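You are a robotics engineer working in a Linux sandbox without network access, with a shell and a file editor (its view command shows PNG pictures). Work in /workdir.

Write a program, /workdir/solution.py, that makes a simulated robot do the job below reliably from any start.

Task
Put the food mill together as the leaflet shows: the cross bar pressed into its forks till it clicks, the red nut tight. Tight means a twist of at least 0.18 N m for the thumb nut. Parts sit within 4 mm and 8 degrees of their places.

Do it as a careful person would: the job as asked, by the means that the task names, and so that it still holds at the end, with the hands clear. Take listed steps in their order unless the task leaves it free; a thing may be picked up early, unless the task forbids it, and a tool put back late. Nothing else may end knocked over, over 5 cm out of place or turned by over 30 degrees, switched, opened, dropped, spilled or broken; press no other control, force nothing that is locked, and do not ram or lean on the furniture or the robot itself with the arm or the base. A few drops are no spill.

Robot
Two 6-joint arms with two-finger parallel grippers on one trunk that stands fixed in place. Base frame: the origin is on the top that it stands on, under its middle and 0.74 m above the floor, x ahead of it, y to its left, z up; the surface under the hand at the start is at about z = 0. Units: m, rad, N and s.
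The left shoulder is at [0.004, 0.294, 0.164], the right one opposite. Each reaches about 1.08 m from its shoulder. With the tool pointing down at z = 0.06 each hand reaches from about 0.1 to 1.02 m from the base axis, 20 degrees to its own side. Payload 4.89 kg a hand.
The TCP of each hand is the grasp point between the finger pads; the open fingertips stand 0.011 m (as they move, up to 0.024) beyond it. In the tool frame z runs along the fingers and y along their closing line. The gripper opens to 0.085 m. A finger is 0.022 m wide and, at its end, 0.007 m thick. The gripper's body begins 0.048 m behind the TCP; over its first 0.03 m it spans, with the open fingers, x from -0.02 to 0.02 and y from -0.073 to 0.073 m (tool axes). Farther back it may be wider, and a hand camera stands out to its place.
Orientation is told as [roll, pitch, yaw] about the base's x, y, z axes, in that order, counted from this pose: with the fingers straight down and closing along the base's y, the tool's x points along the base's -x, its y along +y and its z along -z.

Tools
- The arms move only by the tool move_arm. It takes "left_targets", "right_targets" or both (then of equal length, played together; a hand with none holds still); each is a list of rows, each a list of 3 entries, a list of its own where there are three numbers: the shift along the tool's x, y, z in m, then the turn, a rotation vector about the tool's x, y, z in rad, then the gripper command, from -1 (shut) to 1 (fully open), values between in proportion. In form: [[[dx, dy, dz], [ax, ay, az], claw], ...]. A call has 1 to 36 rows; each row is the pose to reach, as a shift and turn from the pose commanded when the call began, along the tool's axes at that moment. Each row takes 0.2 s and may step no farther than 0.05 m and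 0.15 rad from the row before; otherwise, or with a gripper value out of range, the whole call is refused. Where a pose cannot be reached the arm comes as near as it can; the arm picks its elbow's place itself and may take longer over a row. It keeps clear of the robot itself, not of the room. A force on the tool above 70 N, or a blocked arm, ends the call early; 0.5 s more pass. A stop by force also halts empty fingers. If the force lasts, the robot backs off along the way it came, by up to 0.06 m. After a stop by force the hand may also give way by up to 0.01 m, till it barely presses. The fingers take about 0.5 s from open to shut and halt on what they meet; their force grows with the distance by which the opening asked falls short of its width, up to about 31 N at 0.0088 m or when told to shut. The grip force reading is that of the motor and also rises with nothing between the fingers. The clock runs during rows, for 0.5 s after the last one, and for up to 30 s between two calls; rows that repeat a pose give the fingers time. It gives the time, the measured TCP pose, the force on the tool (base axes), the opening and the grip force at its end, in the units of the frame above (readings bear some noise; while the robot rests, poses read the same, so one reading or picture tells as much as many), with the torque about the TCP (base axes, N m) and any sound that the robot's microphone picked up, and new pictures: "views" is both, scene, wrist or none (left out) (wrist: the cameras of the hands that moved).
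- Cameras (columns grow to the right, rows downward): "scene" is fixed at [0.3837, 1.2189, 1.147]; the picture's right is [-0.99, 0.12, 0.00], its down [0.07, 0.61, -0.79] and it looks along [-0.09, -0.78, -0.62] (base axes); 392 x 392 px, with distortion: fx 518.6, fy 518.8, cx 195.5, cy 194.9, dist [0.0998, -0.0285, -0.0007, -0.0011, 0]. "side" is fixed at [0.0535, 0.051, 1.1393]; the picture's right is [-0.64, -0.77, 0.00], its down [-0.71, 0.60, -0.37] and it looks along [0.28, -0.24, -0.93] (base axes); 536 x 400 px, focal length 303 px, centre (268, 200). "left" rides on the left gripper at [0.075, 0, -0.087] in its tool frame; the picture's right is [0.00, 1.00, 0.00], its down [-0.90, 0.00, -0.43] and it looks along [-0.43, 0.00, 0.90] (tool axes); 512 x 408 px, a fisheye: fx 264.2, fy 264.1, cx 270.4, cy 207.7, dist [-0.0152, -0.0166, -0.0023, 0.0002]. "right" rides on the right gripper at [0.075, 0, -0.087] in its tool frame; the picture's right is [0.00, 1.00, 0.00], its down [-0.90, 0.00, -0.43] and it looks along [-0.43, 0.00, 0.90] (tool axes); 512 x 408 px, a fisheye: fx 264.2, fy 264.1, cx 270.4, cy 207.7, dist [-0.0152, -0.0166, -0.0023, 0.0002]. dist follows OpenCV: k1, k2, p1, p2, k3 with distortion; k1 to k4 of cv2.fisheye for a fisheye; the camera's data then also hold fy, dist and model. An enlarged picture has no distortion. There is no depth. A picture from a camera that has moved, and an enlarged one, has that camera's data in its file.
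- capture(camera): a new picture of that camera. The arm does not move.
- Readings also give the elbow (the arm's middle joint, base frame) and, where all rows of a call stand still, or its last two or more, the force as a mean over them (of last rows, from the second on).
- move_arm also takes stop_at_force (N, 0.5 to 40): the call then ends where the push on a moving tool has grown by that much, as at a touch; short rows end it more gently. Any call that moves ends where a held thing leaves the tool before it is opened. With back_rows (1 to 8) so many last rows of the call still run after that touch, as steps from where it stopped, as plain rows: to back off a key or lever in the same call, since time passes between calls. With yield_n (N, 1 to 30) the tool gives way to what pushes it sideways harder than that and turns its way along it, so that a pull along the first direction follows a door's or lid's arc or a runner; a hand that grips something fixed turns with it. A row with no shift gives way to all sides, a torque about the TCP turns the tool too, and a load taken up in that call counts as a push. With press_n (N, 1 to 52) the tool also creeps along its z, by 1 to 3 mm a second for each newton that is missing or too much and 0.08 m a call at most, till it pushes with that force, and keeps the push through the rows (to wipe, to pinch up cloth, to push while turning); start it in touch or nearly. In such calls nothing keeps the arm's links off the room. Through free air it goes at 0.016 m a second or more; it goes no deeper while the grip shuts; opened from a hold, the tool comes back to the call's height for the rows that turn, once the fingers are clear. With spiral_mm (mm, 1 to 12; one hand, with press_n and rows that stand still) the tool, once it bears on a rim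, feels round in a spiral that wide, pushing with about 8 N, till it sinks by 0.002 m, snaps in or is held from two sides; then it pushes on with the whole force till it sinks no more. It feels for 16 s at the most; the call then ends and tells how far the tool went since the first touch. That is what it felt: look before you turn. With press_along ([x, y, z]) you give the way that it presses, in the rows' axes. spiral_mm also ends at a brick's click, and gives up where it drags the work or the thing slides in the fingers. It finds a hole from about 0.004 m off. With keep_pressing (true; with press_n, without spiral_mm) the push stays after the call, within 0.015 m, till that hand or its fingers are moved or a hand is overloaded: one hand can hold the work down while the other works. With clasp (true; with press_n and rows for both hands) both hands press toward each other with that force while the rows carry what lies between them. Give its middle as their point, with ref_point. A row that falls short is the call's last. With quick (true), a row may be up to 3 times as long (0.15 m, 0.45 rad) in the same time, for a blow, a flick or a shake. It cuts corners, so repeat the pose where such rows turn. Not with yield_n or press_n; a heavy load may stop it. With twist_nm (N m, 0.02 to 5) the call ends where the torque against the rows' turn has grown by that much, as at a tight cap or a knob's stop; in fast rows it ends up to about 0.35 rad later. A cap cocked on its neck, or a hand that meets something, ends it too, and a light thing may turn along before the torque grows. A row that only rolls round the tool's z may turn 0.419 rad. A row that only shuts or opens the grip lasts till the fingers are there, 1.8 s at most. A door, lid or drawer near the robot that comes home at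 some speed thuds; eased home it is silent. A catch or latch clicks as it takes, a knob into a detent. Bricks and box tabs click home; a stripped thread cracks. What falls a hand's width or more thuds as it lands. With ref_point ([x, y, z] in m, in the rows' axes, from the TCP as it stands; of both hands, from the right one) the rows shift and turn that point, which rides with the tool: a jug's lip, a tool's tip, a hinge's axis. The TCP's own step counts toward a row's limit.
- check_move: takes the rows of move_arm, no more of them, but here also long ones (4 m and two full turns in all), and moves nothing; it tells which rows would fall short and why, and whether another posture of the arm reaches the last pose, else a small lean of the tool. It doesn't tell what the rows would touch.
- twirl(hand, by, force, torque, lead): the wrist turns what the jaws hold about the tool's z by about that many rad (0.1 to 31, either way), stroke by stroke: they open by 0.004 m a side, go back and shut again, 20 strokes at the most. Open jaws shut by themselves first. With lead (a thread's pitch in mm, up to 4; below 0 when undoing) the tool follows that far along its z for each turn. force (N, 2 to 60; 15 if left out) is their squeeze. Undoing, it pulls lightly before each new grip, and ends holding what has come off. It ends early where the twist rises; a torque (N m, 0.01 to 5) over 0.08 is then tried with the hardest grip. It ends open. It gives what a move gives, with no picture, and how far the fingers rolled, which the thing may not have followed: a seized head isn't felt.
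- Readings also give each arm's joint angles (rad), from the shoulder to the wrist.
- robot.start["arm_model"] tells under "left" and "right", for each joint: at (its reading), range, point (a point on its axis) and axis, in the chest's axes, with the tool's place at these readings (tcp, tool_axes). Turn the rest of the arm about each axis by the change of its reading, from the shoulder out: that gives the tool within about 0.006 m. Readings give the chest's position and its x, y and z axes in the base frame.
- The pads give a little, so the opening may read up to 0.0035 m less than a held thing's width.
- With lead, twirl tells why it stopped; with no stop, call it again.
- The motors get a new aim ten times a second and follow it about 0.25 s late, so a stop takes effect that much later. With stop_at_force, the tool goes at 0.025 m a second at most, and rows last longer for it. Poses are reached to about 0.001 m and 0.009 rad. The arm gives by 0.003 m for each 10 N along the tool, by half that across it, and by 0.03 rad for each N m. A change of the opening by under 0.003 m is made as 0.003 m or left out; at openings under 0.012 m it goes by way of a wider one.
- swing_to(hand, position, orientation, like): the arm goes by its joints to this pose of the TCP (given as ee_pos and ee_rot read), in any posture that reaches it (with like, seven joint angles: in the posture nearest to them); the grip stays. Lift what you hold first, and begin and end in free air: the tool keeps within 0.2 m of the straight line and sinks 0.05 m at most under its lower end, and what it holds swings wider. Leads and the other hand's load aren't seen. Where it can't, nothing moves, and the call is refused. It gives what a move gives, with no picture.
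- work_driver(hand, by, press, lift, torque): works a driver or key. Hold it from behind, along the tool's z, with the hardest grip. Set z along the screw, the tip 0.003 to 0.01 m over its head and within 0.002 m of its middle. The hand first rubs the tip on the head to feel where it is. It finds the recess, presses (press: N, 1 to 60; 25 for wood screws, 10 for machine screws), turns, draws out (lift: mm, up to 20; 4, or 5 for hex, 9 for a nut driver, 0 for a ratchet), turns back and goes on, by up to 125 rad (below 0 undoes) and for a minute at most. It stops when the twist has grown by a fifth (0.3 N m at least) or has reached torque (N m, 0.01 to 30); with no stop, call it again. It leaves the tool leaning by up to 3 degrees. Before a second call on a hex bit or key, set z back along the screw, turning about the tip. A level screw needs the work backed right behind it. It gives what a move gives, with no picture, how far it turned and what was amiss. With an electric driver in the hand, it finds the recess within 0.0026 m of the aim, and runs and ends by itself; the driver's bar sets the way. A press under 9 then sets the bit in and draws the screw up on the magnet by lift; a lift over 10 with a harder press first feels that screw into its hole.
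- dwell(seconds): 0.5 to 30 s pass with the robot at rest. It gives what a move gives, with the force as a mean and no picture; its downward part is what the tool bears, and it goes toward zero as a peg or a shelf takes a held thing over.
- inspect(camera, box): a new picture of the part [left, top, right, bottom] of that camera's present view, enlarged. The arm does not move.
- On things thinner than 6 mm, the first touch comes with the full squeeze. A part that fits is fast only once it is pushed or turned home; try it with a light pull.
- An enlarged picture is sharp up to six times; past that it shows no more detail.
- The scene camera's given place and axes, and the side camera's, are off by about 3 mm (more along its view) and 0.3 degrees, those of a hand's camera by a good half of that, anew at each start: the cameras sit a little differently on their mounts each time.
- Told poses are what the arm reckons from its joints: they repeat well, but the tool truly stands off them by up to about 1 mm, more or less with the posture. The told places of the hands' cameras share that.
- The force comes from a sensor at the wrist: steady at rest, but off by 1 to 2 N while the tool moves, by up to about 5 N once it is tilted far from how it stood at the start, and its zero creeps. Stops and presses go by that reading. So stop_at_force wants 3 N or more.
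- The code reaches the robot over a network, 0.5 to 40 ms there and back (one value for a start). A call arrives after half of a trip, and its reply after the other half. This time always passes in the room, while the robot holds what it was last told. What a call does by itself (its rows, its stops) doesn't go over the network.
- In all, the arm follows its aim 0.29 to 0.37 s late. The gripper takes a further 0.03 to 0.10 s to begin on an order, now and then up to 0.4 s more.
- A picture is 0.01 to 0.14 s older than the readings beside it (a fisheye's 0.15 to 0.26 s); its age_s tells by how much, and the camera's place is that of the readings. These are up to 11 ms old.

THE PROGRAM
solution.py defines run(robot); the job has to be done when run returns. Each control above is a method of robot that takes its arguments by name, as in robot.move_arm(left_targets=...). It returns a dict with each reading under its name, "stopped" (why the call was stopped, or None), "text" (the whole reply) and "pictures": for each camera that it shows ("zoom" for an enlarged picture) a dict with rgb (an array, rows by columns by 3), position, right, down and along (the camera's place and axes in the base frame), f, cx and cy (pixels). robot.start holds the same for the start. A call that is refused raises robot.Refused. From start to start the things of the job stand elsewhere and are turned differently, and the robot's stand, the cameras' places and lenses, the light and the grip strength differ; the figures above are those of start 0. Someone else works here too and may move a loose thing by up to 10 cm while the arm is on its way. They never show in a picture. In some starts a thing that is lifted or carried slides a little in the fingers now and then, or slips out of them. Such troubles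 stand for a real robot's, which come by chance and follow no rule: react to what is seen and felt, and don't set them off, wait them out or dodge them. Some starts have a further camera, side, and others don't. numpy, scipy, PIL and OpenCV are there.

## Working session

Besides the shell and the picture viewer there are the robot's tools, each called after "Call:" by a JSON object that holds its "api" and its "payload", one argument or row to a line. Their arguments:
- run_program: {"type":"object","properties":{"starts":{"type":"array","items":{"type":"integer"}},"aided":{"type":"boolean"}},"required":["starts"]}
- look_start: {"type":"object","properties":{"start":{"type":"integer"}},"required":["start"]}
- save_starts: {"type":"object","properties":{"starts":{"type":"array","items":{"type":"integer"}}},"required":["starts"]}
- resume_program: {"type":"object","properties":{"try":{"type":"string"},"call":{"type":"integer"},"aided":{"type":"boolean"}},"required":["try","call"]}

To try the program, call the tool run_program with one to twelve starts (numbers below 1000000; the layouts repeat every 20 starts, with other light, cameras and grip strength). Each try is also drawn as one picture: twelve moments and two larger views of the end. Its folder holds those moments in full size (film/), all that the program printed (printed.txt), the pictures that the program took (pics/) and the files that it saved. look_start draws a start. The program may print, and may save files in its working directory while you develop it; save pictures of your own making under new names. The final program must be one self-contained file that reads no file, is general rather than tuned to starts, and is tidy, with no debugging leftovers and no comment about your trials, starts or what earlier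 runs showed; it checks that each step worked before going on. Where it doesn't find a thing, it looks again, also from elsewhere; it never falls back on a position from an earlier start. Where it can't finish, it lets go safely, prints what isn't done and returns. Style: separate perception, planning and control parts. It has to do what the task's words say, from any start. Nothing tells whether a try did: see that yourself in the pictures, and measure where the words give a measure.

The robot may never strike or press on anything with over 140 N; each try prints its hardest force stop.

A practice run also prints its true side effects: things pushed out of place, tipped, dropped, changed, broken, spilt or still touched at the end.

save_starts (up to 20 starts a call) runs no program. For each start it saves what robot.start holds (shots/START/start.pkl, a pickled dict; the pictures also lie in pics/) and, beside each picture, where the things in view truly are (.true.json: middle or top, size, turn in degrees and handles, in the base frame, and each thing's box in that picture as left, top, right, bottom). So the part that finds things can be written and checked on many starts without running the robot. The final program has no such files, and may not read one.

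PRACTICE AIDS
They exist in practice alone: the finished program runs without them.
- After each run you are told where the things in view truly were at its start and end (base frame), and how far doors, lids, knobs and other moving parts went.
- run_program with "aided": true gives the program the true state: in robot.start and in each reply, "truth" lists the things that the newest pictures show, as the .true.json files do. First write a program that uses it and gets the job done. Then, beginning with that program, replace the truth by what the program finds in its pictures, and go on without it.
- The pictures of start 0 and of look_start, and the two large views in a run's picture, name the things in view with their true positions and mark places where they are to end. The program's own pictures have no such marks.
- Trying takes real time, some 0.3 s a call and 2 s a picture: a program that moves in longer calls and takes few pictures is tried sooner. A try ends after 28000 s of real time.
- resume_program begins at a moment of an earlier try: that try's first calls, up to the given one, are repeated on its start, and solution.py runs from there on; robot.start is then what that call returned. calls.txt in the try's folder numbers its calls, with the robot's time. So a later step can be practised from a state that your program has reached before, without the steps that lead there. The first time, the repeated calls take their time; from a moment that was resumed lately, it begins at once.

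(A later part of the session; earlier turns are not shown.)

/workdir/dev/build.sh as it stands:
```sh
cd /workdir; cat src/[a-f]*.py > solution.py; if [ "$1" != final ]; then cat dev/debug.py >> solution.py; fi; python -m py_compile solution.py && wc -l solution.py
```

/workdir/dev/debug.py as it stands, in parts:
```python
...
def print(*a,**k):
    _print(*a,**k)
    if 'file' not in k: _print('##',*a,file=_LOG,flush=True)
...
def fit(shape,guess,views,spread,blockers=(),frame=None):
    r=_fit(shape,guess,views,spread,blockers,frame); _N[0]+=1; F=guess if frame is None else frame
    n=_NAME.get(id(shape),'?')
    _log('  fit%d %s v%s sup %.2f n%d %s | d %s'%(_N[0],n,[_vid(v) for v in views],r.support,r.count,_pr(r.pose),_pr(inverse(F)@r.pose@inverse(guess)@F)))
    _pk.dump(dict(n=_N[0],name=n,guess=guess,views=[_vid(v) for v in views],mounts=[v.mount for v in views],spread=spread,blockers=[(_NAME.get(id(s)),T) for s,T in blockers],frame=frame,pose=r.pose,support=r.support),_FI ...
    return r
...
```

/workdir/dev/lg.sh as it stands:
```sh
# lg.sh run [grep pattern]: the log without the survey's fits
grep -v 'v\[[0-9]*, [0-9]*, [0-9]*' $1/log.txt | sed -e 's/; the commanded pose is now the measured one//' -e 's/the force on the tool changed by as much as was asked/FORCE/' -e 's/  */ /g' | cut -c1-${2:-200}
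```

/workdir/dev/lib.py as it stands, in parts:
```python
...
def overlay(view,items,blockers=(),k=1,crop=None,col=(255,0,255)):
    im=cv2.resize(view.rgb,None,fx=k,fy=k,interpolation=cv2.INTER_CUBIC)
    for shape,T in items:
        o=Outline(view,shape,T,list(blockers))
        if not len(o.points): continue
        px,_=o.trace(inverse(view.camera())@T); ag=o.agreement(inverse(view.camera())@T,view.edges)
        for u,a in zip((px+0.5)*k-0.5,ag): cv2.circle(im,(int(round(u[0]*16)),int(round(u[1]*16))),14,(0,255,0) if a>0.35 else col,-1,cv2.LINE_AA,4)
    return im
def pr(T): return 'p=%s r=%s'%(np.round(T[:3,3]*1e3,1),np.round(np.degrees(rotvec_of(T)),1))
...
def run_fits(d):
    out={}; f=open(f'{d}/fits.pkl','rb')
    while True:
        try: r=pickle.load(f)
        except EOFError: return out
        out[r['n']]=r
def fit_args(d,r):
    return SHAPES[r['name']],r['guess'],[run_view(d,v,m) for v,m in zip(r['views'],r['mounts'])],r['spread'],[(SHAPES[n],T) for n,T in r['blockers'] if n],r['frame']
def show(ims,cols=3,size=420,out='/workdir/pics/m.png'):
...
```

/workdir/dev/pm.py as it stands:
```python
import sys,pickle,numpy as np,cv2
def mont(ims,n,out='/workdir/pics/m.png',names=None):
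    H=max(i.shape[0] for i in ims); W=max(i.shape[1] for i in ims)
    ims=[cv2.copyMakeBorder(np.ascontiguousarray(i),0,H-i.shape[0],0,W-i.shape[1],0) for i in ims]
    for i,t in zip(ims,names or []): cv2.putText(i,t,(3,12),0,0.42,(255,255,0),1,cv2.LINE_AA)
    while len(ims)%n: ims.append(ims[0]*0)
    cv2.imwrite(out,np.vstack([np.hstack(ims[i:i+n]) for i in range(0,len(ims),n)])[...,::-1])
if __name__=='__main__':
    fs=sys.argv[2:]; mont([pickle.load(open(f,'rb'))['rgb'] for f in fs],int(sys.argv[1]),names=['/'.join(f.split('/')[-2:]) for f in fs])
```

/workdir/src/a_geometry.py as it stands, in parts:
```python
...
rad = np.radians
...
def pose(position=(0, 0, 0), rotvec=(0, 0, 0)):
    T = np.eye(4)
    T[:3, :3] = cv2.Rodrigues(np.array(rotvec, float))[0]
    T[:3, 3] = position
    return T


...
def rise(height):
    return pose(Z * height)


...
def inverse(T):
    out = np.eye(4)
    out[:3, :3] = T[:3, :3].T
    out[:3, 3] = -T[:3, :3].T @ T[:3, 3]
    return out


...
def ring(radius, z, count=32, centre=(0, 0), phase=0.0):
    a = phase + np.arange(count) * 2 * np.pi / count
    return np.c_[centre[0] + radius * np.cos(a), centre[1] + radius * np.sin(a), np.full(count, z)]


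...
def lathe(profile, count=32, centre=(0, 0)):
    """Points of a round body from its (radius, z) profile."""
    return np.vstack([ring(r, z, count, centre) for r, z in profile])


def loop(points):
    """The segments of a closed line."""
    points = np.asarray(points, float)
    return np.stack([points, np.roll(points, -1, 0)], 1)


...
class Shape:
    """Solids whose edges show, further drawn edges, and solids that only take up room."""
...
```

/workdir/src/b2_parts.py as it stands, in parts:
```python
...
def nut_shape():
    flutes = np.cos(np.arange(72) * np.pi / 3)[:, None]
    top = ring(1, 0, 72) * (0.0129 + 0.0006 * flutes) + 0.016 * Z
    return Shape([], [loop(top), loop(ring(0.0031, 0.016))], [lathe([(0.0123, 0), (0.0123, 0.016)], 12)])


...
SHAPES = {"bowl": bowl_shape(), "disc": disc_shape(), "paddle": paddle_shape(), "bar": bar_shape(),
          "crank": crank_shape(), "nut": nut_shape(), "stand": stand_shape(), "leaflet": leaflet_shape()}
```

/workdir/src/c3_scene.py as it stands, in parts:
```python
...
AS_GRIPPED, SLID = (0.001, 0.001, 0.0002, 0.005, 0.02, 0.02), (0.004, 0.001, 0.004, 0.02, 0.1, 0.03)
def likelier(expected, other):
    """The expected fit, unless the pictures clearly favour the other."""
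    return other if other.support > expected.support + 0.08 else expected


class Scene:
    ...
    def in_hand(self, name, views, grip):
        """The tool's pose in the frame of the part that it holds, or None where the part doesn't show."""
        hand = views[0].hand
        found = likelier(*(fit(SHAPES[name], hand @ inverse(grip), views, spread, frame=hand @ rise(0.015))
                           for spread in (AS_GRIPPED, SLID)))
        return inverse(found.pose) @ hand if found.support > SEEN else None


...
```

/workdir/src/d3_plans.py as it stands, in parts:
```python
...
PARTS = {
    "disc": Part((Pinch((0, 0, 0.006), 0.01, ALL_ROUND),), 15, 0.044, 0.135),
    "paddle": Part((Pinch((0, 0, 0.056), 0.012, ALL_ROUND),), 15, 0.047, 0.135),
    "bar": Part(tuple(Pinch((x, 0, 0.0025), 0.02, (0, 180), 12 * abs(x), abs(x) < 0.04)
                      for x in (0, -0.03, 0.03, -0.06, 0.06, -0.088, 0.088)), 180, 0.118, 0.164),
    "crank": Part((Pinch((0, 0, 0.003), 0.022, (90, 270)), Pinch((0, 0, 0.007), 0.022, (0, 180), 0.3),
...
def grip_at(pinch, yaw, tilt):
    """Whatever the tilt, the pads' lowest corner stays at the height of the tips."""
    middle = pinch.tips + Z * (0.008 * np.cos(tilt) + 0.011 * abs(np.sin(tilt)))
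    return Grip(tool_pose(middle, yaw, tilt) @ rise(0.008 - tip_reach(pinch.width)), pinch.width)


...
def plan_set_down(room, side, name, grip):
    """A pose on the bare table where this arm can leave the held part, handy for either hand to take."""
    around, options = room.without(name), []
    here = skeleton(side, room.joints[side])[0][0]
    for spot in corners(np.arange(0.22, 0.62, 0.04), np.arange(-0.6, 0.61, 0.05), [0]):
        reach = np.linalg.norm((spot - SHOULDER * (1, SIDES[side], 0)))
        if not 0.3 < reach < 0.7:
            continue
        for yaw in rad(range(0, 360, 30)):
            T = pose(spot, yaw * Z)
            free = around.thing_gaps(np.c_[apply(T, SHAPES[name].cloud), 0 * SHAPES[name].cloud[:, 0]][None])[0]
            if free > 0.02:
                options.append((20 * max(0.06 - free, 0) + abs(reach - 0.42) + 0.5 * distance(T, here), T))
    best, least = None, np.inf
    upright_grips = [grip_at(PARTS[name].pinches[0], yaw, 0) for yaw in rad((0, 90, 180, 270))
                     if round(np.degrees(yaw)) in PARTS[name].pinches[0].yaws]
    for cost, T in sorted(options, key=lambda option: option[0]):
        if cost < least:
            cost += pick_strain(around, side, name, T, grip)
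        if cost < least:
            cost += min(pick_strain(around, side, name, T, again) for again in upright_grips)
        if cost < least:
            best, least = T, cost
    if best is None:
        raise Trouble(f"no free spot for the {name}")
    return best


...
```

View /workdir/pics/m.png

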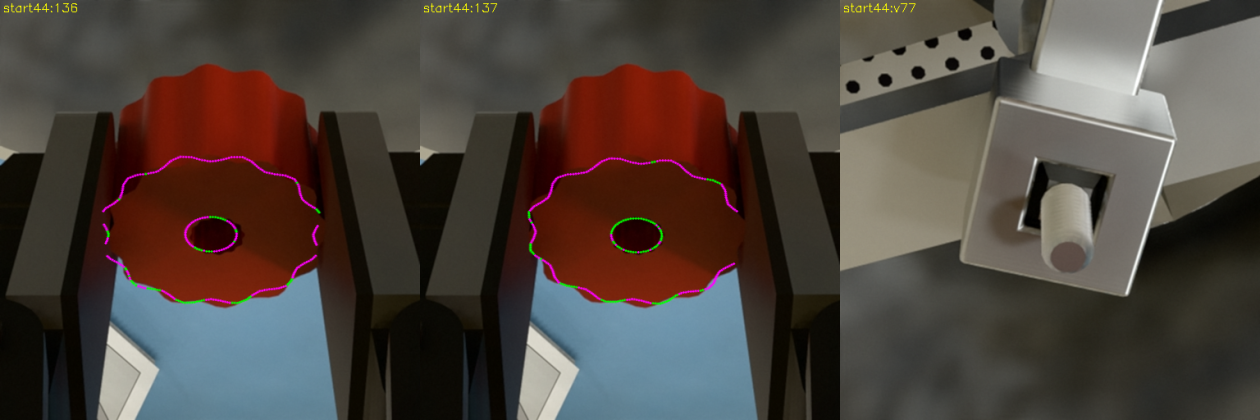

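```bash
cd /workdir; cat > dev/sub.py <<'E'
def sub(f,a,b,n=1):
    f='/workdir/src/'+f if not f.startswith('/') else f
    s=open(f).read(); assert s.count(a)>=1,(f,a); open(f,'w').write(s.replace(a,b) if n==0 else s.replace(a,b,n))
E
python - <<'E'
exec(open('/workdir/dev/sub.py').read())
sub('d3_plans.py','''    upright_grips = [grip_at(PARTS[name].pinches[0], yaw, 0) for yaw in rad((0, 90, 180, 270))
                     if round(np.degrees(yaw)) in PARTS[name].pinches[0].yaws]
''','''    usual = PARTS[name].pinches[0]
    upright_grips = [grip_at(usual, yaw, 0) for yaw in rad(usual.yaws[::1 + len(usual.yaws) // 5])]
''')
sub('b2_parts.py','''    top = ring(1, 0, 72) * (0.0129 + 0.0006 * flutes) + 0.016 * Z
    return Shape([], [loop(top), loop(ring(0.0031, 0.016))], [lathe([(0.0123, 0), (0.0123, 0.016)], 12)])''',
'''    rim = ring(1, 0, 72) * (0.0129 + 0.0006 * flutes)
    marks = [loop(line + z * Z) for line in (rim, ring(0.0031, 0)) for z in (0, 0.016)]
    return Shape([], marks, [lathe([(0.0127, 0), (0.0127, 0.016)], 12)])''')
sub('c3_scene.py','''        found = likelier(*(fit(SHAPES[name], hand @ inverse(grip), views, spread, frame=hand @ rise(0.015))
                           for spread in (AS_GRIPPED, SLID)))
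''','''        spin = np.r_[np.zeros(5), 0.12 * (name == "nut")]
        found = likelier(*(fit(SHAPES[name], hand @ inverse(grip), views, spread + spin, frame=hand @ rise(0.015))
                           for spread in (AS_GRIPPED, SLID)))
''')
E
cat > dev/rf.py <<'E'
# refit recorded fits with the present models: rf.py run:fit ...
exec(open('/workdir/dev/lib.py').read())
ims=[]
for a in sys.argv[1:]:
    p=a.split(':'); d=sorted(glob.glob(f'/workdir/runs/*{p[0]}'))[-1]
    r=run_fits(d)[int(p[1])]; s,g,vs,sp,bl,fr=fit_args(d,r)
    if len(p)>2: sp=np.array(sp)+np.r_[np.zeros(5),float(p[2])]
    f=fit(s,g,vs,sp,bl,fr); F=g if fr is None else fr
    print(a,'was %.2f'%r['support'],pr(r['pose']),'now %.2f'%f.support,pr(f.pose),'d',pr(inverse(F)@f.pose@inverse(g)@F))
    ims.append(overlay(vs[-1],[(s,f.pose)],bl))
show(ims)
E
OMP_NUM_THREADS=1 python dev/rf.py start44:136:0.12 start44:137:0.12 start44:135 start44:141 start44:147 start48:82:0.12; sh dev/build.sh
```

```text
start44:136:0.12 was 0.31 p=[426.7  16.3 178.9] r=[-0.1  0.4 18. ] now 0.71 p=[426.   16.9 179.1] r=[2.  1.  9.6] d p=[-1.3  0.5 -0.2] r=[ 0.1 -0.9  8.8]
start44:137:0.12 was 0.43 p=[426.5  18.  177.8] r=[ 0.4  1.3 16.3] now 0.89 p=[426.   16.2 179.6] r=[ 0.3 -0.2  8.2] d p=[-1.1  0.7 -0.8] r=[ 2.3 -0.1  9.8]
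start44:135 was 0.97 p=[259.3 -40.1   0. ] r=[ 0.  -0.  13.7] now 0.94 p=[259.3 -40.1  -0. ] r=[ 0.  -0.1 13.7] d p=[-0.1  0.  -0. ] r=[-0.  -0.1  0.1]
start44:141 was 0.99 p=[412.8  -2.9 151.1] r=[ 2.5 -2.6  8.5] now 0.95 p=[412.7  -3.4 151.1] r=[ 1.2 -2.1  8.6] d p=[-1.6  1.   0.1] r=[ 0.9 -2.3 -9.6]
start44:147 was 0.94 p=[417.   -3.6 146. ] r=[ 0.   0.9 -4.2] now 0.94 p=[417.   -3.4 146. ] r=[ 0.5  0.9 -4.2] d p=[3.6 1.3 0.1] r=[  0.6   0.9 -13.3]
start48:82:0.12 was 0.90 p=[377.5 -27.5 178.7] r=[ 0.3  0.5 31.1] now 0.90 p=[377.5 -27.5 178.7] r=[ 0.3  0.4 31.1] d p=[-0.5  0.6 -0.1] r=[ 0.1  0.  -0.1]
1814 solution.py
```

Call:
{"api": "run_program", "payload": {
  "starts": [45,47,49,51,52,53,54,55,56,57,58,59]
}}

```text
start 45: the program ran to its end; ended at 465 s after 197 calls; force stops 0; side effects: none; picture: runs/024_start45/film.png
truly, at the start (base frame, m): food mill bowl middle [0.369, 0.075, 0.064], turned -124.0 degrees; sieve disc middle [0.205, -0.225, 0.014], turned 20.0 degrees; paddle middle [0.427, -0.338, 0.056], turned 3.0 degrees; mill crank middle [0.428, 0.373, 0.02], turned 156.0 degrees; cross bar middle [0.102, 0.053, 0.005], turned -95.0 degrees; thumb nut middle [0.325, -0.2, 0.008], turned -96.0 degrees; leaflet middle [0.674, 0.02, 0.133], turned -90.0 degrees; paddle stand middle [0.435, -0.2, 0.016], turned -90.0 degrees
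truly, at the end (base frame, m): food mill bowl middle [0.369, 0.075, 0.064], turned -124.0 degrees; sieve disc middle [0.333, 0.1, 0.058], turned -26.0 degrees; paddle middle [0.333, 0.101, 0.103], turned 11.0 degrees; mill crank middle [0.428, 0.373, 0.02], turned 156.0 degrees; cross bar middle [0.333, 0.1, 0.121], turned -124.0 degrees; thumb nut middle [0.325, -0.2, 0.008], turned -96.0 degrees; paddle stand middle [0.435, -0.2, 0.016], turned -90.0 degrees; leaflet middle [0.674, 0.02, 0.133], turned -90.0 degrees
Done: find the parts.
Done: fit the sieve disc.
Done: fit the paddle.
Trying again: the right arm didn't get through: stopped in row 8 (right hand): the held thing left the tool; the commanded pose is now the measured one.
Trying again: the right arm didn't get through: stopped in row 11 (right hand): the held thing left the tool; the commanded pose is now the measured one.
Done: fit the cross bar.
Stopping: the right arm didn't get through: it fell short. Not done: click the cross bar home; fit the crank; fit the thumb nut; tighten the thumb nut.

start 47: the program ran to its end; ended at 621 s after 160 calls; force stops 0; side effects: none; picture: runs/024_start47/film.png
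truly, at the start (base frame, m): food mill bowl middle [0.25, 0.126, 0.064], turned -92.0 degrees; sieve disc middle [0.313, -0.118, 0.014], turned 101.0 degrees; paddle middle [0.471, -0.288, 0.056], turned 55.0 degrees; mill crank middle [0.521, 0.31, 0.02], turned 177.0 degrees; cross bar middle [0.3, 0.364, 0.005], turned 178.0 degrees; thumb nut middle [0.214, -0.252, 0.008], turned 23.0 degrees; leaflet middle [0.67, 0.098, 0.133], turned -87.0 degrees; paddle stand middle [0.485, -0.15, 0.016], turned -90.0 degrees
truly, at the end (base frame, m): food mill bowl middle [0.25, 0.126, 0.064], turned -92.0 degrees; sieve disc middle [0.206, 0.127, 0.058], turned 73.0 degrees; paddle middle [0.471, -0.288, 0.056], turned 55.0 degrees; mill crank middle [0.521, 0.31, 0.02], turned 177.0 degrees; cross bar middle [0.3, 0.364, 0.005], turned 178.0 degrees; thumb nut middle [0.214, -0.252, 0.008], turned 23.0 degrees; paddle stand middle [0.485, -0.15, 0.016], turned -90.0 degrees; leaflet middle [0.67, 0.098, 0.133], turned -87.0 degrees
Done: find the parts.
Trying again: no free way for the arm.
Trying again: no free way for the arm.
Done: fit the sieve disc.
Trying again: no free way for the arm.
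Trying again: no free way for the arm.
Trying again: no free way for the arm.
Trying again: no free way for the arm.
Trying again: no free way for the arm.
Trying again: no free way for the arm.
Trying again: no free way for the arm.
Trying again: no free way for the arm.
Stopping: the paddle could not be fitted. Not done: fit the paddle; fit the cross bar; click the cross bar home; fit the crank; fit the thumb nut; tighten the thumb nut.

start 49: the program ran to its end; ended at 104 s after 36 calls; force stops 0; side effects: none; picture: runs/024_start49/film.png
truly, at the start (base frame, m): food mill bowl middle [0.433, -0.154, 0.064], turned -4.0 degrees; sieve disc middle [0.19, -0.533, 0.014], turned -18.0 degrees; paddle middle [0.455, -0.543, 0.056], turned -82.0 degrees; mill crank middle [0.228, -0.17, 0.02], turned -27.0 degrees; cross bar middle [0.16, 0.114, 0.005], turned -59.0 degrees; thumb nut middle [0.441, -0.593, 0.008], turned 149.0 degrees; paddle stand middle [0.485, -0.4, 0.016], turned -90.0 degrees; leaflet middle [0.679, -0.258, 0.133], turned -90.0 degrees
truly, at the end (base frame, m): food mill bowl middle [0.433, -0.154, 0.064], turned -4.0 degrees; sieve disc middle [0.19, -0.533, 0.014], turned -18.0 degrees; paddle middle [0.455, -0.543, 0.056], turned -82.0 degrees; mill crank middle [0.228, -0.17, 0.02], turned -27.0 degrees; cross bar middle [0.16, 0.114, 0.005], turned -59.0 degrees; thumb nut middle [0.441, -0.593, 0.008], turned 149.0 degrees; paddle stand middle [0.485, -0.4, 0.016], turned -90.0 degrees
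Done: find the parts.
Trying again: no free way for the arm.
Trying again: no hand can get at the disc.
Stopping: no free way for the arm. Not done: fit the sieve disc; fit the paddle; fit the cross bar; click the cross bar home; fit the crank; fit the thumb nut; tighten the thumb nut.
The hands may not be clear: no free way for the arm.

start 51: the program ran to its end; ended at 260 s after 117 calls; force stops 0; side effects: none; picture: runs/024_start51/film.png
truly, at the start (base frame, m): food mill bowl middle [0.418, 0.163, 0.064], turned -12.0 degrees; sieve disc middle [0.251, -0.245, 0.014], turned 8.0 degrees; paddle middle [0.458, -0.25, 0.056], turned -15.0 degrees; mill crank middle [0.24, 0.382, 0.02], turned 107.0 degrees; cross bar middle [0.167, 0.086, 0.005], turned -134.0 degrees; thumb nut middle [0.365, -0.057, 0.008], turned -83.0 degrees; paddle stand middle [0.436, -0.152, 0.016], turned -103.0 degrees; leaflet middle [0.692, 0.133, 0.133], turned -86.0 degrees
truly, at the end (base frame, m): food mill bowl middle [0.418, 0.163, 0.064], turned -12.0 degrees; sieve disc middle [0.41, 0.121, 0.058], turned 56.0 degrees; paddle middle [0.41, 0.121, 0.103], turned 33.0 degrees; mill crank middle [0.24, 0.382, 0.02], turned 107.0 degrees; cross bar middle [0.409, 0.12, 0.121], turned -11.0 degrees; thumb nut middle [0.365, -0.057, 0.008], turned -83.0 degrees; leaflet middle [0.692, 0.133, 0.133], turned -86.0 degrees; paddle stand middle [0.436, -0.152, 0.016], turned -103.0 degrees
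Done: find the parts.
Done: fit the sieve disc.
Done: fit the paddle.
Done: fit the cross bar.
Stopping: the left arm didn't get through: it fell short. Not done: click the cross bar home; fit the crank; fit the thumb nut; tighten the thumb nut.

start 52: the program ran to its end; ended at 345 s after 145 calls; force stops 0; side effects: none; picture: runs/024_start52/film.png
truly, at the start (base frame, m): food mill bowl middle [0.425, 0.18, 0.064], turned -167.0 degrees; sieve disc middle [0.246, -0.094, 0.014], turned -74.0 degrees; paddle middle [0.356, -0.27, 0.056], turned 49.0 degrees; mill crank middle [0.233, 0.371, 0.02], turned -33.0 degrees; cross bar middle [0.185, 0.148, 0.005], turned -105.0 degrees; thumb nut middle [0.525, -0.259, 0.008], turned 133.0 degrees; leaflet middle [0.688, 0.089, 0.133], turned -87.0 degrees; paddle stand middle [0.485, -0.1, 0.016], turned -90.0 degrees
truly, at the end (base frame, m): food mill bowl middle [0.426, 0.181, 0.064], turned -167.0 degrees; sieve disc middle [0.416, 0.224, 0.058], turned -3.0 degrees; paddle middle [0.416, 0.223, 0.103], turned 131.0 degrees; mill crank middle [0.233, 0.371, 0.02], turned -33.0 degrees; cross bar middle [0.416, 0.224, 0.121], turned -167.0 degrees; thumb nut middle [0.525, -0.259, 0.008], turned 133.0 degrees; leaflet middle [0.688, 0.089, 0.133], turned -87.0 degrees; paddle stand middle [0.485, -0.1, 0.016], turned -90.0 degrees
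Done: find the parts.
Done: fit the sieve disc.
Done: fit the paddle.
Trying again: the right arm didn't get through: stopped in row 9 (right hand): the held thing left the tool; the commanded pose is now the measured one.
Done: fit the cross bar.
Stopping: the left arm didn't get through: it fell short. Not done: click the cross bar home; fit the crank; fit the thumb nut; tighten the thumb nut.

start 53: the program ran to its end; ended at 651 s after 225 calls; force stops 0; side effects: none; picture: runs/024_start53/film.png
truly, at the start (base frame, m): food mill bowl middle [0.428, 0.001, 0.064], turned -12.0 degrees; sieve disc middle [0.285, -0.335, 0.014], turned -65.0 degrees; paddle middle [0.496, -0.389, 0.056], turned -42.0 degrees; mill crank middle [0.581, 0.278, 0.02], turned -10.0 degrees; cross bar middle [0.166, 0.167, 0.005], turned -148.0 degrees; thumb nut middle [0.237, -0.114, 0.008], turned 89.0 degrees; paddle stand middle [0.485, -0.25, 0.016], turned -90.0 degrees; leaflet middle [0.695, -0.056, 0.133], turned -91.0 degrees
truly, at the end (base frame, m): food mill bowl middle [0.424, -0.001, 0.064], turned -12.0 degrees; sieve disc middle [0.414, -0.044, 0.058], turned -54.0 degrees; paddle middle [0.415, -0.045, 0.103], turned -140.0 degrees; mill crank middle [0.441, -0.07, 0.149], turned -134.0 degrees; cross bar middle [0.415, -0.044, 0.121], turned 168.0 degrees; thumb nut middle [0.416, -0.046, 0.154], turned -66.0 degrees; paddle stand middle [0.485, -0.25, 0.016], turned -90.0 degrees; leaflet middle [0.695, -0.056, 0.133], turned -91.0 degrees
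Done: find the parts.
Planning anew: the disc has moved.
Done: fit the sieve disc.
Trying again: the right arm didn't get through: stopped in row 5 (right hand): the held thing left the tool; the commanded pose is now the measured one.
Done: fit the paddle.
Done: fit the cross bar.
Done: click the cross bar home.
Done: fit the crank.
Done: fit the thumb nut.
Done: tighten the thumb nut.

start 54: the program ran to its end; ended at 640 s after 216 calls; force stops 0; side effects: none; picture: runs/024_start54/film.png
truly, at the start (base frame, m): food mill bowl middle [0.31, 0.013, 0.064], turned -13.0 degrees; sieve disc middle [0.239, -0.311, 0.014], turned -148.0 degrees; paddle middle [0.421, -0.24, 0.07], turned 0.0 degrees; mill crank middle [0.457, 0.309, 0.02], turned 102.0 degrees; cross bar middle [0.097, 0.267, 0.005], turned 28.0 degrees; thumb nut middle [0.411, -0.443, 0.008], turned -154.0 degrees; leaflet middle [0.599, -0.055, 0.133], turned -90.0 degrees; paddle stand middle [0.397, -0.23, 0.016], turned -68.0 degrees
truly, at the end (base frame, m): food mill bowl middle [0.313, 0.01, 0.064], turned -15.0 degrees; sieve disc middle [0.301, -0.033, 0.058], turned -88.0 degrees; paddle middle [0.301, -0.032, 0.103], turned -20.0 degrees; mill crank middle [0.31, 0.004, 0.149], turned -15.0 degrees; cross bar middle [0.302, -0.032, 0.121], turned -15.0 degrees; thumb nut middle [0.302, -0.03, 0.154], turned 87.0 degrees; paddle stand middle [0.397, -0.23, 0.016], turned -68.0 degrees; leaflet middle [0.599, -0.055, 0.133], turned -90.0 degrees
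Done: find the parts.
Done: fit the sieve disc.
Done: fit the paddle.
Done: fit the cross bar.
Done: click the cross bar home.
Planning anew: the crank has moved.
Planning anew: the crank has moved.
Done: fit the crank.
Done: fit the thumb nut.
Done: tighten the thumb nut.

start 55: the program ran to its end; ended at 136 s after 49 calls; force stops 0; side effects: fm sieve is still touched; picture: runs/024_start55/film.png
truly, at the start (base frame, m): food mill bowl middle [0.346, -0.118, 0.064], turned -6.0 degrees; sieve disc middle [0.097, -0.281, 0.014], turned 175.0 degrees; paddle middle [0.391, -0.471, 0.056], turned -48.0 degrees; mill crank middle [0.125, 0.084, 0.02], turned -171.0 degrees; cross bar middle [0.134, 0.223, 0.005], turned -15.0 degrees; thumb nut middle [0.262, -0.385, 0.008], turned 130.0 degrees; leaflet middle [0.602, -0.177, 0.133], turned -93.0 degrees
truly, at the end (base frame, m): food mill bowl middle [0.346, -0.118, 0.064], turned -6.0 degrees; sieve disc middle [0.097, -0.281, 0.039], turned 175.0 degrees; paddle middle [0.391, -0.471, 0.056], turned -48.0 degrees; mill crank middle [0.125, 0.084, 0.02], turned -171.0 degrees; cross bar middle [0.134, 0.223, 0.005], turned -15.0 degrees; thumb nut middle [0.262, -0.385, 0.008], turned 130.0 degrees; paddle stand middle [0.392, -0.37, 0.016], turned -93.0 degrees
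Done: find the parts.
Trying again: no free way for the arm.
Stopping: no free way for the arm. Not done: fit the sieve disc; fit the paddle; fit the cross bar; click the cross bar home; fit the crank; fit the thumb nut; tighten the thumb nut.
The hands may not be clear: no free way for the arm.

start 56: the program ran to its end; ended at 406 s after 185 calls; force stops 0; side effects: none; picture: runs/024_start56/film.png
truly, at the start (base frame, m): food mill bowl middle [0.376, -0.077, 0.064], turned 2.0 degrees; sieve disc middle [0.216, -0.369, 0.014], turned -169.0 degrees; paddle middle [0.467, -0.431, 0.056], turned -83.0 degrees; mill crank middle [0.365, 0.157, 0.02], turned 142.0 degrees; cross bar middle [0.107, -0.014, 0.005], turned -109.0 degrees; thumb nut middle [0.338, -0.44, 0.008], turned -3.0 degrees; leaflet middle [0.724, -0.19, 0.133], turned -90.0 degrees
truly, at the end (base frame, m): food mill bowl middle [0.376, -0.077, 0.064], turned 2.0 degrees; sieve disc middle [0.377, -0.122, 0.058], turned -170.0 degrees; paddle middle [0.377, -0.121, 0.103], turned -73.0 degrees; mill crank middle [0.365, 0.157, 0.02], turned 142.0 degrees; cross bar middle [0.378, -0.121, 0.121], turned 2.0 degrees; thumb nut middle [0.338, -0.44, 0.008], turned -3.0 degrees; paddle stand middle [0.485, -0.3, 0.016], turned -90.0 degrees; leaflet middle [0.724, -0.19, 0.133], turned -90.0 degrees
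Done: find the parts.
Done: fit the sieve disc.
Done: fit the paddle.
Trying again: the right arm didn't get through: stopped in row 9 (right hand): the held thing left the tool; the commanded pose is now the measured one.
Done: fit the cross bar.
Stopping: the left arm didn't get through: it fell short. Not done: click the cross bar home; fit the crank; fit the thumb nut; tighten the thumb nut.

start 57: the program ran to its end; ended at 668 s after 244 calls; force stops 0; side effects: none; picture: runs/024_start57/film.png
truly, at the start (base frame, m): food mill bowl middle [0.432, -0.14, 0.064], turned 1.0 degrees; sieve disc middle [0.196, -0.35, 0.014], turned 103.0 degrees; paddle middle [0.555, -0.503, 0.056], turned 111.0 degrees; mill crank middle [0.094, -0.162, 0.02], turned 134.0 degrees; cross bar middle [0.316, 0.209, 0.005], turned 117.0 degrees; thumb nut middle [0.439, -0.566, 0.008], turned -154.0 degrees; leaflet middle [0.688, -0.075, 0.133], turned -93.0 degrees
truly, at the end (base frame, m): food mill bowl middle [0.429, -0.145, 0.064], turned 0.0 degrees; sieve disc middle [0.429, -0.189, 0.058], turned 119.0 degrees; paddle middle [0.429, -0.189, 0.103], turned 113.0 degrees; mill crank middle [0.094, -0.162, 0.02], turned 134.0 degrees; cross bar middle [0.429, -0.189, 0.122], turned 0.0 degrees; thumb nut middle [0.439, -0.566, 0.008], turned -154.0 degrees; paddle stand middle [0.531, -0.394, 0.016], turned -97.0 degrees; leaflet middle [0.688, -0.075, 0.133], turned -93.0 degrees
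Done: find the parts.
Done: fit the sieve disc.
Done: fit the paddle.
Trying again: the right arm didn't get through: stopped in row 4 (right hand): the held thing left the tool; the commanded pose is now the measured one.
Trying again: no hand can get at the bar.
Trying again: no hand can get at the bar.
Trying again: no hand can get at the bar.
Trying again: no hand can get at the bar.
Trying again: no hand can get at the bar.
Trying again: no hand can get at the bar.
Trying again: no hand can get at the bar.
Stopping: the bar could not be fitted. Not done: fit the cross bar; click the cross bar home; fit the crank; fit the thumb nut; tighten the thumb nut.

start 58: the program ran to its end; ended at 584 s after 200 calls; force stops 0; side effects: none; picture: runs/024_start58/film.png
truly, at the start (base frame, m): food mill bowl middle [0.251, 0.094, 0.064], turned 89.0 degrees; sieve disc middle [0.091, -0.153, 0.014], turned 125.0 degrees; paddle middle [0.457, -0.197, 0.056], turned 176.0 degrees; mill crank middle [0.237, 0.348, 0.02], turned -158.0 degrees; cross bar middle [0.278, 0.235, 0.005], turned 0.0 degrees; thumb nut middle [0.235, -0.131, 0.008], turned -31.0 degrees; leaflet middle [0.585, 0.161, 0.133], turned -80.0 degrees; paddle stand middle [0.407, -0.134, 0.016], turned -75.0 degrees
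truly, at the end (base frame, m): food mill bowl middle [0.251, 0.094, 0.064], turned 89.0 degrees; sieve disc middle [0.294, 0.095, 0.058], turned 101.0 degrees; paddle middle [0.295, 0.095, 0.103], turned -120.0 degrees; mill crank middle [0.328, 0.08, 0.149], turned -114.0 degrees; cross bar middle [0.295, 0.094, 0.121], turned -91.0 degrees; thumb nut middle [0.297, 0.094, 0.154], turned 9.0 degrees; leaflet middle [0.585, 0.161, 0.133], turned -80.0 degrees; paddle stand middle [0.407, -0.134, 0.016], turned -75.0 degrees
Done: find the parts.
Done: fit the sieve disc.
Done: fit the paddle.
Done: fit the cross bar.
Done: click the cross bar home.
Done: fit the crank.
Done: fit the thumb nut.
Done: tighten the thumb nut.

start 59: the program ran to its end; ended at 546 s after 183 calls; force stops 0; side effects: none; picture: runs/024_start59/film.png
truly, at the start (base frame, m): food mill bowl middle [0.399, -0.078, 0.064], turned -4.0 degrees; sieve disc middle [0.327, -0.412, 0.014], turned -151.0 degrees; paddle middle [0.562, -0.394, 0.058], turned 102.0 degrees; mill crank middle [0.193, -0.08, 0.02], turned 80.0 degrees; cross bar middle [0.307, 0.217, 0.005], turned 102.0 degrees; thumb nut middle [0.492, -0.52, 0.008], turned 54.0 degrees; paddle stand middle [0.483, -0.342, 0.016], turned -85.0 degrees; leaflet middle [0.667, -0.1, 0.133], turned -88.0 degrees
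truly, at the end (base frame, m): food mill bowl middle [0.398, -0.081, 0.064], turned -3.0 degrees; sieve disc middle [0.396, -0.124, 0.058], turned -63.0 degrees; paddle middle [0.396, -0.125, 0.103], turned -151.0 degrees; mill crank middle [0.417, -0.155, 0.149], turned -145.0 degrees; cross bar middle [0.396, -0.125, 0.121], turned -3.0 degrees; thumb nut middle [0.397, -0.127, 0.154], turned 166.0 degrees; paddle stand middle [0.483, -0.342, 0.016], turned -85.0 degrees; leaflet middle [0.667, -0.1, 0.133], turned -88.0 degrees
Done: find the parts.
Done: fit the sieve disc.
Done: fit the paddle.
Done: fit the cross bar.
Done: click the cross bar home.
Done: fit the crank.
Done: fit the thumb nut.
Done: tighten the thumb nut.
```

```bash
cd /workdir; for r in 45 51 52 56; do echo "== $r"; sh dev/lg.sh runs/024_start$r | awk '/> click_bar/{p=1} p' | head -22 | cut -c1-190; done
```

```text
== 45
> click_bar
c188 t443 move r n3 p=[333.2 99.8 223.9] F=[-0.6 0.1 0.5] open=30.3 
c189 t447 move r n17 p=[333.2 99.7 211.1] F=[-0.4 0.4 0.4] open=30.3 
> sits bar right
 fit118 bowl v[64] sup 0.83 n349 p=[333.3 100.1 -0.8] r=[ 0. 0.1 -124.3] | d p=[-0.2 -0.5 -0.1] r=[ 0. -0. 0.2]
 fit119 bar v[64, 65] sup 0.96 n843 p=[333.5 99.4 117.6] r=[-0.8 -0.1 55.6] | d p=[ 0.2 -0.8 -0.1] r=[-0.8 -0.1 -0.1]
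 fit120 bar v[64, 65] sup 0.97 n842 p=[332.8 99.8 116.2] r=[ 0.3 -0.6 55.2] | d p=[ 0.1 -0.1 -1.6] r=[ 0. -1. -0.5]
c192 t450 move r n3 p=[332.7 98.9 176.5] F=[0.3 0.4 0.7] open=30.3 
c193 t452 move r n9 {'stop_at_force': 5} p=[333.2 99.5 150.9] F=[0.5 0.4 1. ] open=30.9 stopped in row 8 (right hand): FORCE; the commanded pose now lies on the row's line, as far along as t
c194 t456 move r n12 {'press_n': 20} p=[334. 100.1 149.8] F=[-2.7 1.2 19.9] open=27.9 heard: snap
c195 t458 move r n5 p=[333.8 99. 221.1] F=[-0.3 0.1 0. ] open=30.3 
## Stopping: the right arm didn't get through: it fell short. Not done: click the cross bar home; fit the crank; fit the thumb nut; tighten the thumb nut.
> free_hands
c196 t463 move r n22 p=[ 491.1 -222.4 332.1] F=[0.2 0.3 0.6] open=30.3 
c197 t465 move r n6 p=[ 489. -286.8 350.7] F=[0.1 0.6 0.1] open=30.3 
== 51
> click_bar
c109 t241 move l n3 p=[409.6 119.5 223.5] F=[-0.1 0.4 0.8] open=30.4 
c110 t245 move l n17 p=[408.5 120. 211.5] F=[-0.3 0. 0.4] open=30.4 
> sits bar left
 fit64 bowl v[38] sup 0.88 n349 p=[409. 119.5 -0.4] r=[ -0. -0. -11.4] | d p=[ 0. -0.2 0. ] r=[-0. 0. -0.4]
 fit65 bar v[38, 39] sup 0.92 n853 p=[408.9 120. 117.8] r=[ 0.3 -0.8 168.8] | d p=[-0.5 0. -0.1] r=[-0.6 0. 0.3]
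 fit66 bar v[38, 39] sup 0.94 n836 p=[408.9 119.4 116.7] r=[ -0.3 0.2 169. ] | d p=[-0.6 0.6 -1.2] r=[0.1 0.5 0.5]
c113 t248 move l n4 p=[408.3 120.1 176. ] F=[-0.5 0.7 1.1] open=30.4 
c114 t250 move l n9 {'stop_at_force': 5} p=[409.2 120. 151.1] F=[0.1 0.6 1.8] open=30.4 stopped in row 8 (left hand): FORCE; the commanded pose now lies on the row's line, as far along as th
c115 t254 move l n12 {'press_n': 20} p=[410. 119.8 150. ] F=[-1. 1.7 19.5] open=28.1 heard: snap
c116 t255 move l n5 p=[409.5 120.2 222.1] F=[-0.3 0.4 0.1] open=30.0 
## Stopping: the left arm didn't get through: it fell short. Not done: click the cross bar home; fit the crank; fit the thumb nut; tighten the thumb nut.
> free_hands
c117 t260 move l n19 p=[488.1 285.3 350.7] F=[-0.3 0.2 0.9] open=30.0 
== 52
> click_bar
c133 t318 move r n22 p=[ 488. -286.6 349.2] F=[ 0.9 0.4 -0.2] open=34.0 
c134 t319 move l n3 p=[453.4 633.7 349. ] F=[ 0.2 -0.9 0.1] open=30.4 
c135 t323 move l n16 p=[416.2 226.2 211.1] F=[0. 0.1 0.1] open=30.4 
> sits bar left
 fit81 bowl v[45] sup 0.88 n336 p=[415.6 225. 0.5] r=[ -0. 0.1 -166.7] | d p=[ 2.7 0.6 -0.1] r=[-0. 0. -0.]
 fit82 bar v[45, 46] sup 0.95 n834 p=[414.4 224.6 117.8] r=[-0.4 0.3 13.6] | d p=[ 0.5 -0.9 -0. ] r=[-0.3 0.1 0.1]
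 fit83 bar v[45, 46] sup 0.95 n840 p=[414.4 223.7 119.3] r=[-1.5 0.8 13.9] | d p=[ 0.3 -1.8 1.5] r=[-1.3 0.7 0.4]
c138 t325 move l n3 p=[414.1 224.4 176.5] F=[-0.3 0.3 0.2] open=30.4 
c139 t328 move l n8 {'stop_at_force': 5} p=[414.4 224.9 149.3] F=[-0.3 0.1 0.7] open=30.4 stopped in row 8 (left hand): FORCE; the commanded pose now lies on the row's line, as far along as 
c140 t331 move l n12 {'press_n': 20} p=[414.9 225. 149.3] F=[-5.3 1.4 19.9] open=28.4 
c141 t334 move l n12 {'press_n': 35} p=[415.1 224.9 149.2] F=[-6.3 1.7 36.6] open=28.8 
c142 t337 move l n12 {'press_n': 50} p=[415.5 225. 149.1] F=[-8.8 2.4 49.6] open=29.6 
c143 t339 move l n5 p=[414.2 224.8 209.5] F=[ 0.3 -0.3 0.4] open=30.4 
## Stopping: the left arm didn't get through: it fell short. Not done: click the cross bar home; fit the crank; fit the thumb nut; tighten the thumb nut.
> free_hands
c144 t340 move l n5 p=[413.9 224.9 289.2] F=[-0.4 0.1 -0.3] open=30.4 
c145 t345 move l n19 p=[488.6 286.2 350.3] F=[-0.3 -0.3 -0.3] open=30.4 
== 56
> click_bar
c177 t388 move l n3 p=[ 377.2 -121.6 225.3] F=[ 0.5 -0.2 -0.2] open=30.4 
c178 t392 move l n17 p=[ 378.5 -120.9 211.1] F=[ 0.8 -0.4 0.8] open=30.4 
> sits bar left
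 fit96 bowl v[60] sup 0.85 n355 p=[ 377.9 -121.8 -0.1] r=[-0.1 0. 2.4] | d p=[ 0. -0.6 0. ] r=[-0. 0. 0.3]
 fit97 bar v[60, 61] sup 0.92 n828 p=[ 378.7 -121.5 117.8] r=[ -0.1 0.7 -178. ] | d p=[ 0. -0.6 -0.1] r=[-0.4 -0.4 -0.4]
 fit98 bar v[60, 61] sup 0.91 n839 p=[ 378.7 -120.5 119.5] r=[ 1.3 2.8 -177.5] | d p=[-0.1 -1.6 1.6] r=[-1.8 0.6 0. ]
c181 t395 move l n3 p=[ 379.3 -121.8 176.7] F=[ 0. -0.3 0.7] open=30.4 
c182 t397 move l n8 {'stop_at_force': 5} p=[ 379.2 -121.6 151.2] F=[ 0.1 -0.5 1.5] open=30.8 stopped in row 8 (left hand): FORCE; the commanded pose now lies on the row's line, as far along 
c183 t400 move l n12 {'press_n': 20} p=[ 379.9 -121.8 149.9] F=[-0.6 0.8 19.3] open=28.8 heard: snap
c184 t402 move l n5 p=[ 379.1 -121.7 221.5] F=[ 0.3 -0.6 -0.3] open=30.8 
## Stopping: the left arm didn't get through: it fell short. Not done: click the cross bar home; fit the crank; fit the thumb nut; tighten the thumb nut.
> free_hands
c185 t406 move l n18 p=[488.1 285.7 349.2] F=[ 1. -0.9 0.3] open=30.8 
```

```bash
cd /workdir; for r in 47 49 55; do echo "== $r"; sh dev/lg.sh runs/024_start$r | awk '/> mount disc/{p=1} p' | grep -v ' fit' | head -22 | cut -c1-150; done; echo == 57; sh dev/lg.sh runs/024_start57 | awk '/> mount bar/{p=1} p' | head -22 | cut -c1-150; grep 'fit.* bar ' runs/024_start57/log.txt | tail -4 | cut -c1-200
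```

```text
== 47
> mount disc
 plan disc right direct True rest [-1.5 -0.1] tilt 0 grip [ 0. 0. 30.] 2.2s
> take disc
c37 t119 move r n19 p=[ 488. -286.1 351.4] F=[0.5 0.3 0.6] open=85.2 
## Trying again: no free way for the arm.
> free_hands
> survey
c38 t127 move l n11 p=[279.5 119.6 399.6] F=[ 0.3 -0.2 -0.8] open=85.2 
c40 t130 move l n11 p=[489. 285.4 350.2] F=[-0.1 -0.4 -0.4] open=85.2 
c41 t133 move r n11 p=[ 280.1 -120.1 399.2] F=[ 0.1 -1.5 1.5] open=85.2 
c43 t137 move r n17 p=[ 360.1 -359.6 421.5] F=[-0.5 0.2 0.3] open=85.2 
c45 t142 move r n17 p=[ 330.8 -339.8 420.1] F=[ 0.2 -0.4 1. ] open=85.2 
 plan disc right direct True rest [-1.5 -0.1] tilt 0 grip [ 0. 0. 30.] 0.5s
> take disc
c47 t167 move r n8 p=[ 488.4 -286.7 350.2] F=[-0.2 -0.1 0.5] open=85.2 
## Trying again: no free way for the arm.
> free_hands
> survey
c48 t175 move l n11 p=[280.6 119.7 400.2] F=[ 0.5 -0.1 -0.8] open=85.2 
c50 t178 move l n11 p=[488.5 286.8 350.3] F=[-0.3 -0.7 -0.1] open=85.2 
c51 t181 move r n11 p=[ 280.3 -119. 399.2] F=[-0.1 -1.1 1.2] open=85.2 
c53 t185 move r n17 p=[ 360.9 -359.3 420.9] F=[-0.1 0.2 0. ] open=85.2 
== 49
> mount disc
 plan disc left direct False rest [ 0. -0.1] tilt 45 grip [ 8. 8. 30.7] 1.0s
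> take disc
c28 t88 move r n22 p=[ 488.4 -285.5 350.7] F=[-0.2 -0.3 0.6] open=85.1 
c29 t90 move l n3 p=[488.4 286. 350.2] F=[-0.5 0.1 1. ] open=23.7 
## Trying again: no free way for the arm.
> free_hands
> survey
c30 t93 move l n3 p=[488.3 286. 350.1] F=[-0.7 0.4 0.8] open=85.1 
c31 t96 move r n11 p=[ 280.1 -118.9 400. ] F=[-0.6 -1. -0.1] open=85.1 
c33 t100 move r n17 p=[ 360.3 -359.7 420.1] F=[ 0. -0.5 0.7] open=85.1 
c35 t104 move r n17 p=[ 330.3 -340.8 419.5] F=[-0.4 -0.8 0.6] open=85.1 
## Trying again: no hand can get at the disc.
> free_hands
> survey
> free_hands
## The hands may not be clear: no free way for the arm.
== 55
> mount disc
 plan disc right direct False rest [ 0. -0.1] tilt 55 grip [ 3.4 12.7 28.8] 3.8s
> take disc
c37 t114 move r n3 p=[ 333.6 -185.5 230.7] F=[ 0.7 0.3 -0.1] open=23.5 
c38 t119 move r n22 p=[ 175.5 -179.2 171.6] F=[ 2.5 -0.5 -0.4] open=23.5 
c39 t123 move r n17 p=[ 116.9 -203.8 74.5] F=[ 2.4 -1.7 0.3] open=23.5 
c42 t125 move r n3 p=[ 114.1 -204. 76.8] F=[ 2.8 -1.4 0.1] open=23.5 
c43 t129 move r n9 {'stop_at_force': 5} p=[ 106.6 -240.3 50.3] F=[ 3.3 -1.3 -0.4] open=23.5 
c46 t130 move r n3 p=[ 105.8 -241. 50.3] F=[ 3.3 -0.8 -0.4] open=23.5 
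c47 t133 move r n8 {'stop_at_force': 5} p=[ 100.1 -268.4 29.3] F=[ 2.9 -1.3 -0.1] open=23.5 
c48 t135 move r n3 p=[ 100.2 -268.4 29.4] F=[ 3.1 -1. 0.3] open=10.0 
c49 t136 move r n3 p=[ 100. -268.2 55.1] F=[ 2.4 -1.9 -0.6] open=10.0 
> set_down
## Trying again: no free way for the arm.
> free_hands
> set_down
> free_hands
> set_down
## The hands may not be clear: no free way for the arm.
== 57
> mount bar
 plan bar right direct True rest [ 0. -0.1] tilt 0 grip [ 0. 0. 26.4] 0.1s
> take bar
c95 t214 move r n3 p=[ 433.6 -185.6 207.1] F=[-0.2 0.6 -1.1] open=34.4 
c96 t218 move r n18 p=[315.6 207.7 107.7] F=[ 0.9 -0.1 -0.4] open=34.4 
 fit56 bar v[32, 33] sup 0.97 n943 p=[316.2 208. 0.6] r=[ 0. -0. 116.9] | d p=[-0.3 -0.8 0.6] r=[ 0. -0. -0.3]
c99 t220 move r n3 p=[316.5 207.5 107.7] F=[ 0.8 -0.6 -0.3] open=34.4 
c100 t224 move r n9 {'stop_at_force': 5} p=[315.6 208.1 61.7] F=[ 0.7 -0.2 -0.8] open=34.4 
 fit57 bar v[34, 35] sup 0.99 n960 p=[316.2 208. 0.6] r=[ 0. -0. 116.9] | d p=[-0. 0. 0.6] r=[ 0. -0. 0.]
c103 t225 move r n3 p=[316.5 208.1 62.1] F=[ 0. -0.2 -0.5] open=34.4 
c104 t228 move r n8 {'stop_at_force': 5} p=[316.4 207.8 27. ] F=[ 0.2 -0.2 0.1] open=34.4 
c105 t230 move r n3 p=[316. 207.5 27.3] F=[ 0.6 -0.5 -0.8] open=20.0 
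c106 t231 move r n3 p=[316. 207.6 52.5] F=[ 0.6 0. -1.8] open=20.0 
> insert
> aim
c107 t236 move r n22 p=[428.9 -89.8 272.6] F=[ 0.2 0.4 -1.3] open=20.0 
c108 t239 move r n12 p=[ 434.4 -224.5 205.6] F=[ 0.1 0.3 -1.1] open=20.0 
 fit58 bar v[36, 37] sup 0.77 n873 p=[ 435.4 -224.8 179.2] r=[ 0.1 -0.4 1.2] | d p=[-0.9 -0.4 0. ] r=[ 0. -0.3 -0.1]
 fit59 bar v[36, 37] sup 0.77 n874 p=[ 435.5 -224.8 179.3] r=[ 0. -0.3 1.2] | d p=[-1. -0.4 -0. ] r=[ 0.1 -0.2 -0.1]
 fit60 bowl v[36] sup 0.83 n304 p=[ 433.1 -184.5 1.1] r=[-0. -0. 1.5] | d p=[-0.1 0.1 0.2] r=[-0. -0. 0.3]
 fit61 paddle v[36, 38] sup 0.76 n673 p=[ 432.6 -186.1 47.3] r=[ 0.3 0.5 115. ] | d p=[0.1 0.2 0.1] r=[ 0.3 -0.2 -0.7]
c112 t242 move r n4 p=[ 432.7 -185. 190.1] F=[ 0.3 -0.2 -1.3] open=20.0 
  fit227 bar v[90, 91, 92] sup 0.79 n223 p=[699.6 128.7   0.2] r=[  0.  -0. 177.] | d p=[-2.4  6.3  0.2] r=[-0. -0.  5.]
  fit228 bar v[90, 91, 92] sup 0.76 n222 p=[699.9 129.    2. ] r=[  1.8  -2.1 176.9] | d p=[-2.7  5.9  2. ] r=[-1.3 -1.2  4.9]
  fit229 bar v[90, 91, 92] sup 0.91 n452 p=[825.7 247.2   0.1] r=[ 0.  -0.  90.9] | d p=[-0.6 -0.5  0.1] r=[ 0.  -0.  -9.1]
## Stopping: the bar could not be fitted. Not done: fit the cross bar; click the cross bar home; fit the crank; fit the thumb nut; tighten the thumb nut.
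```

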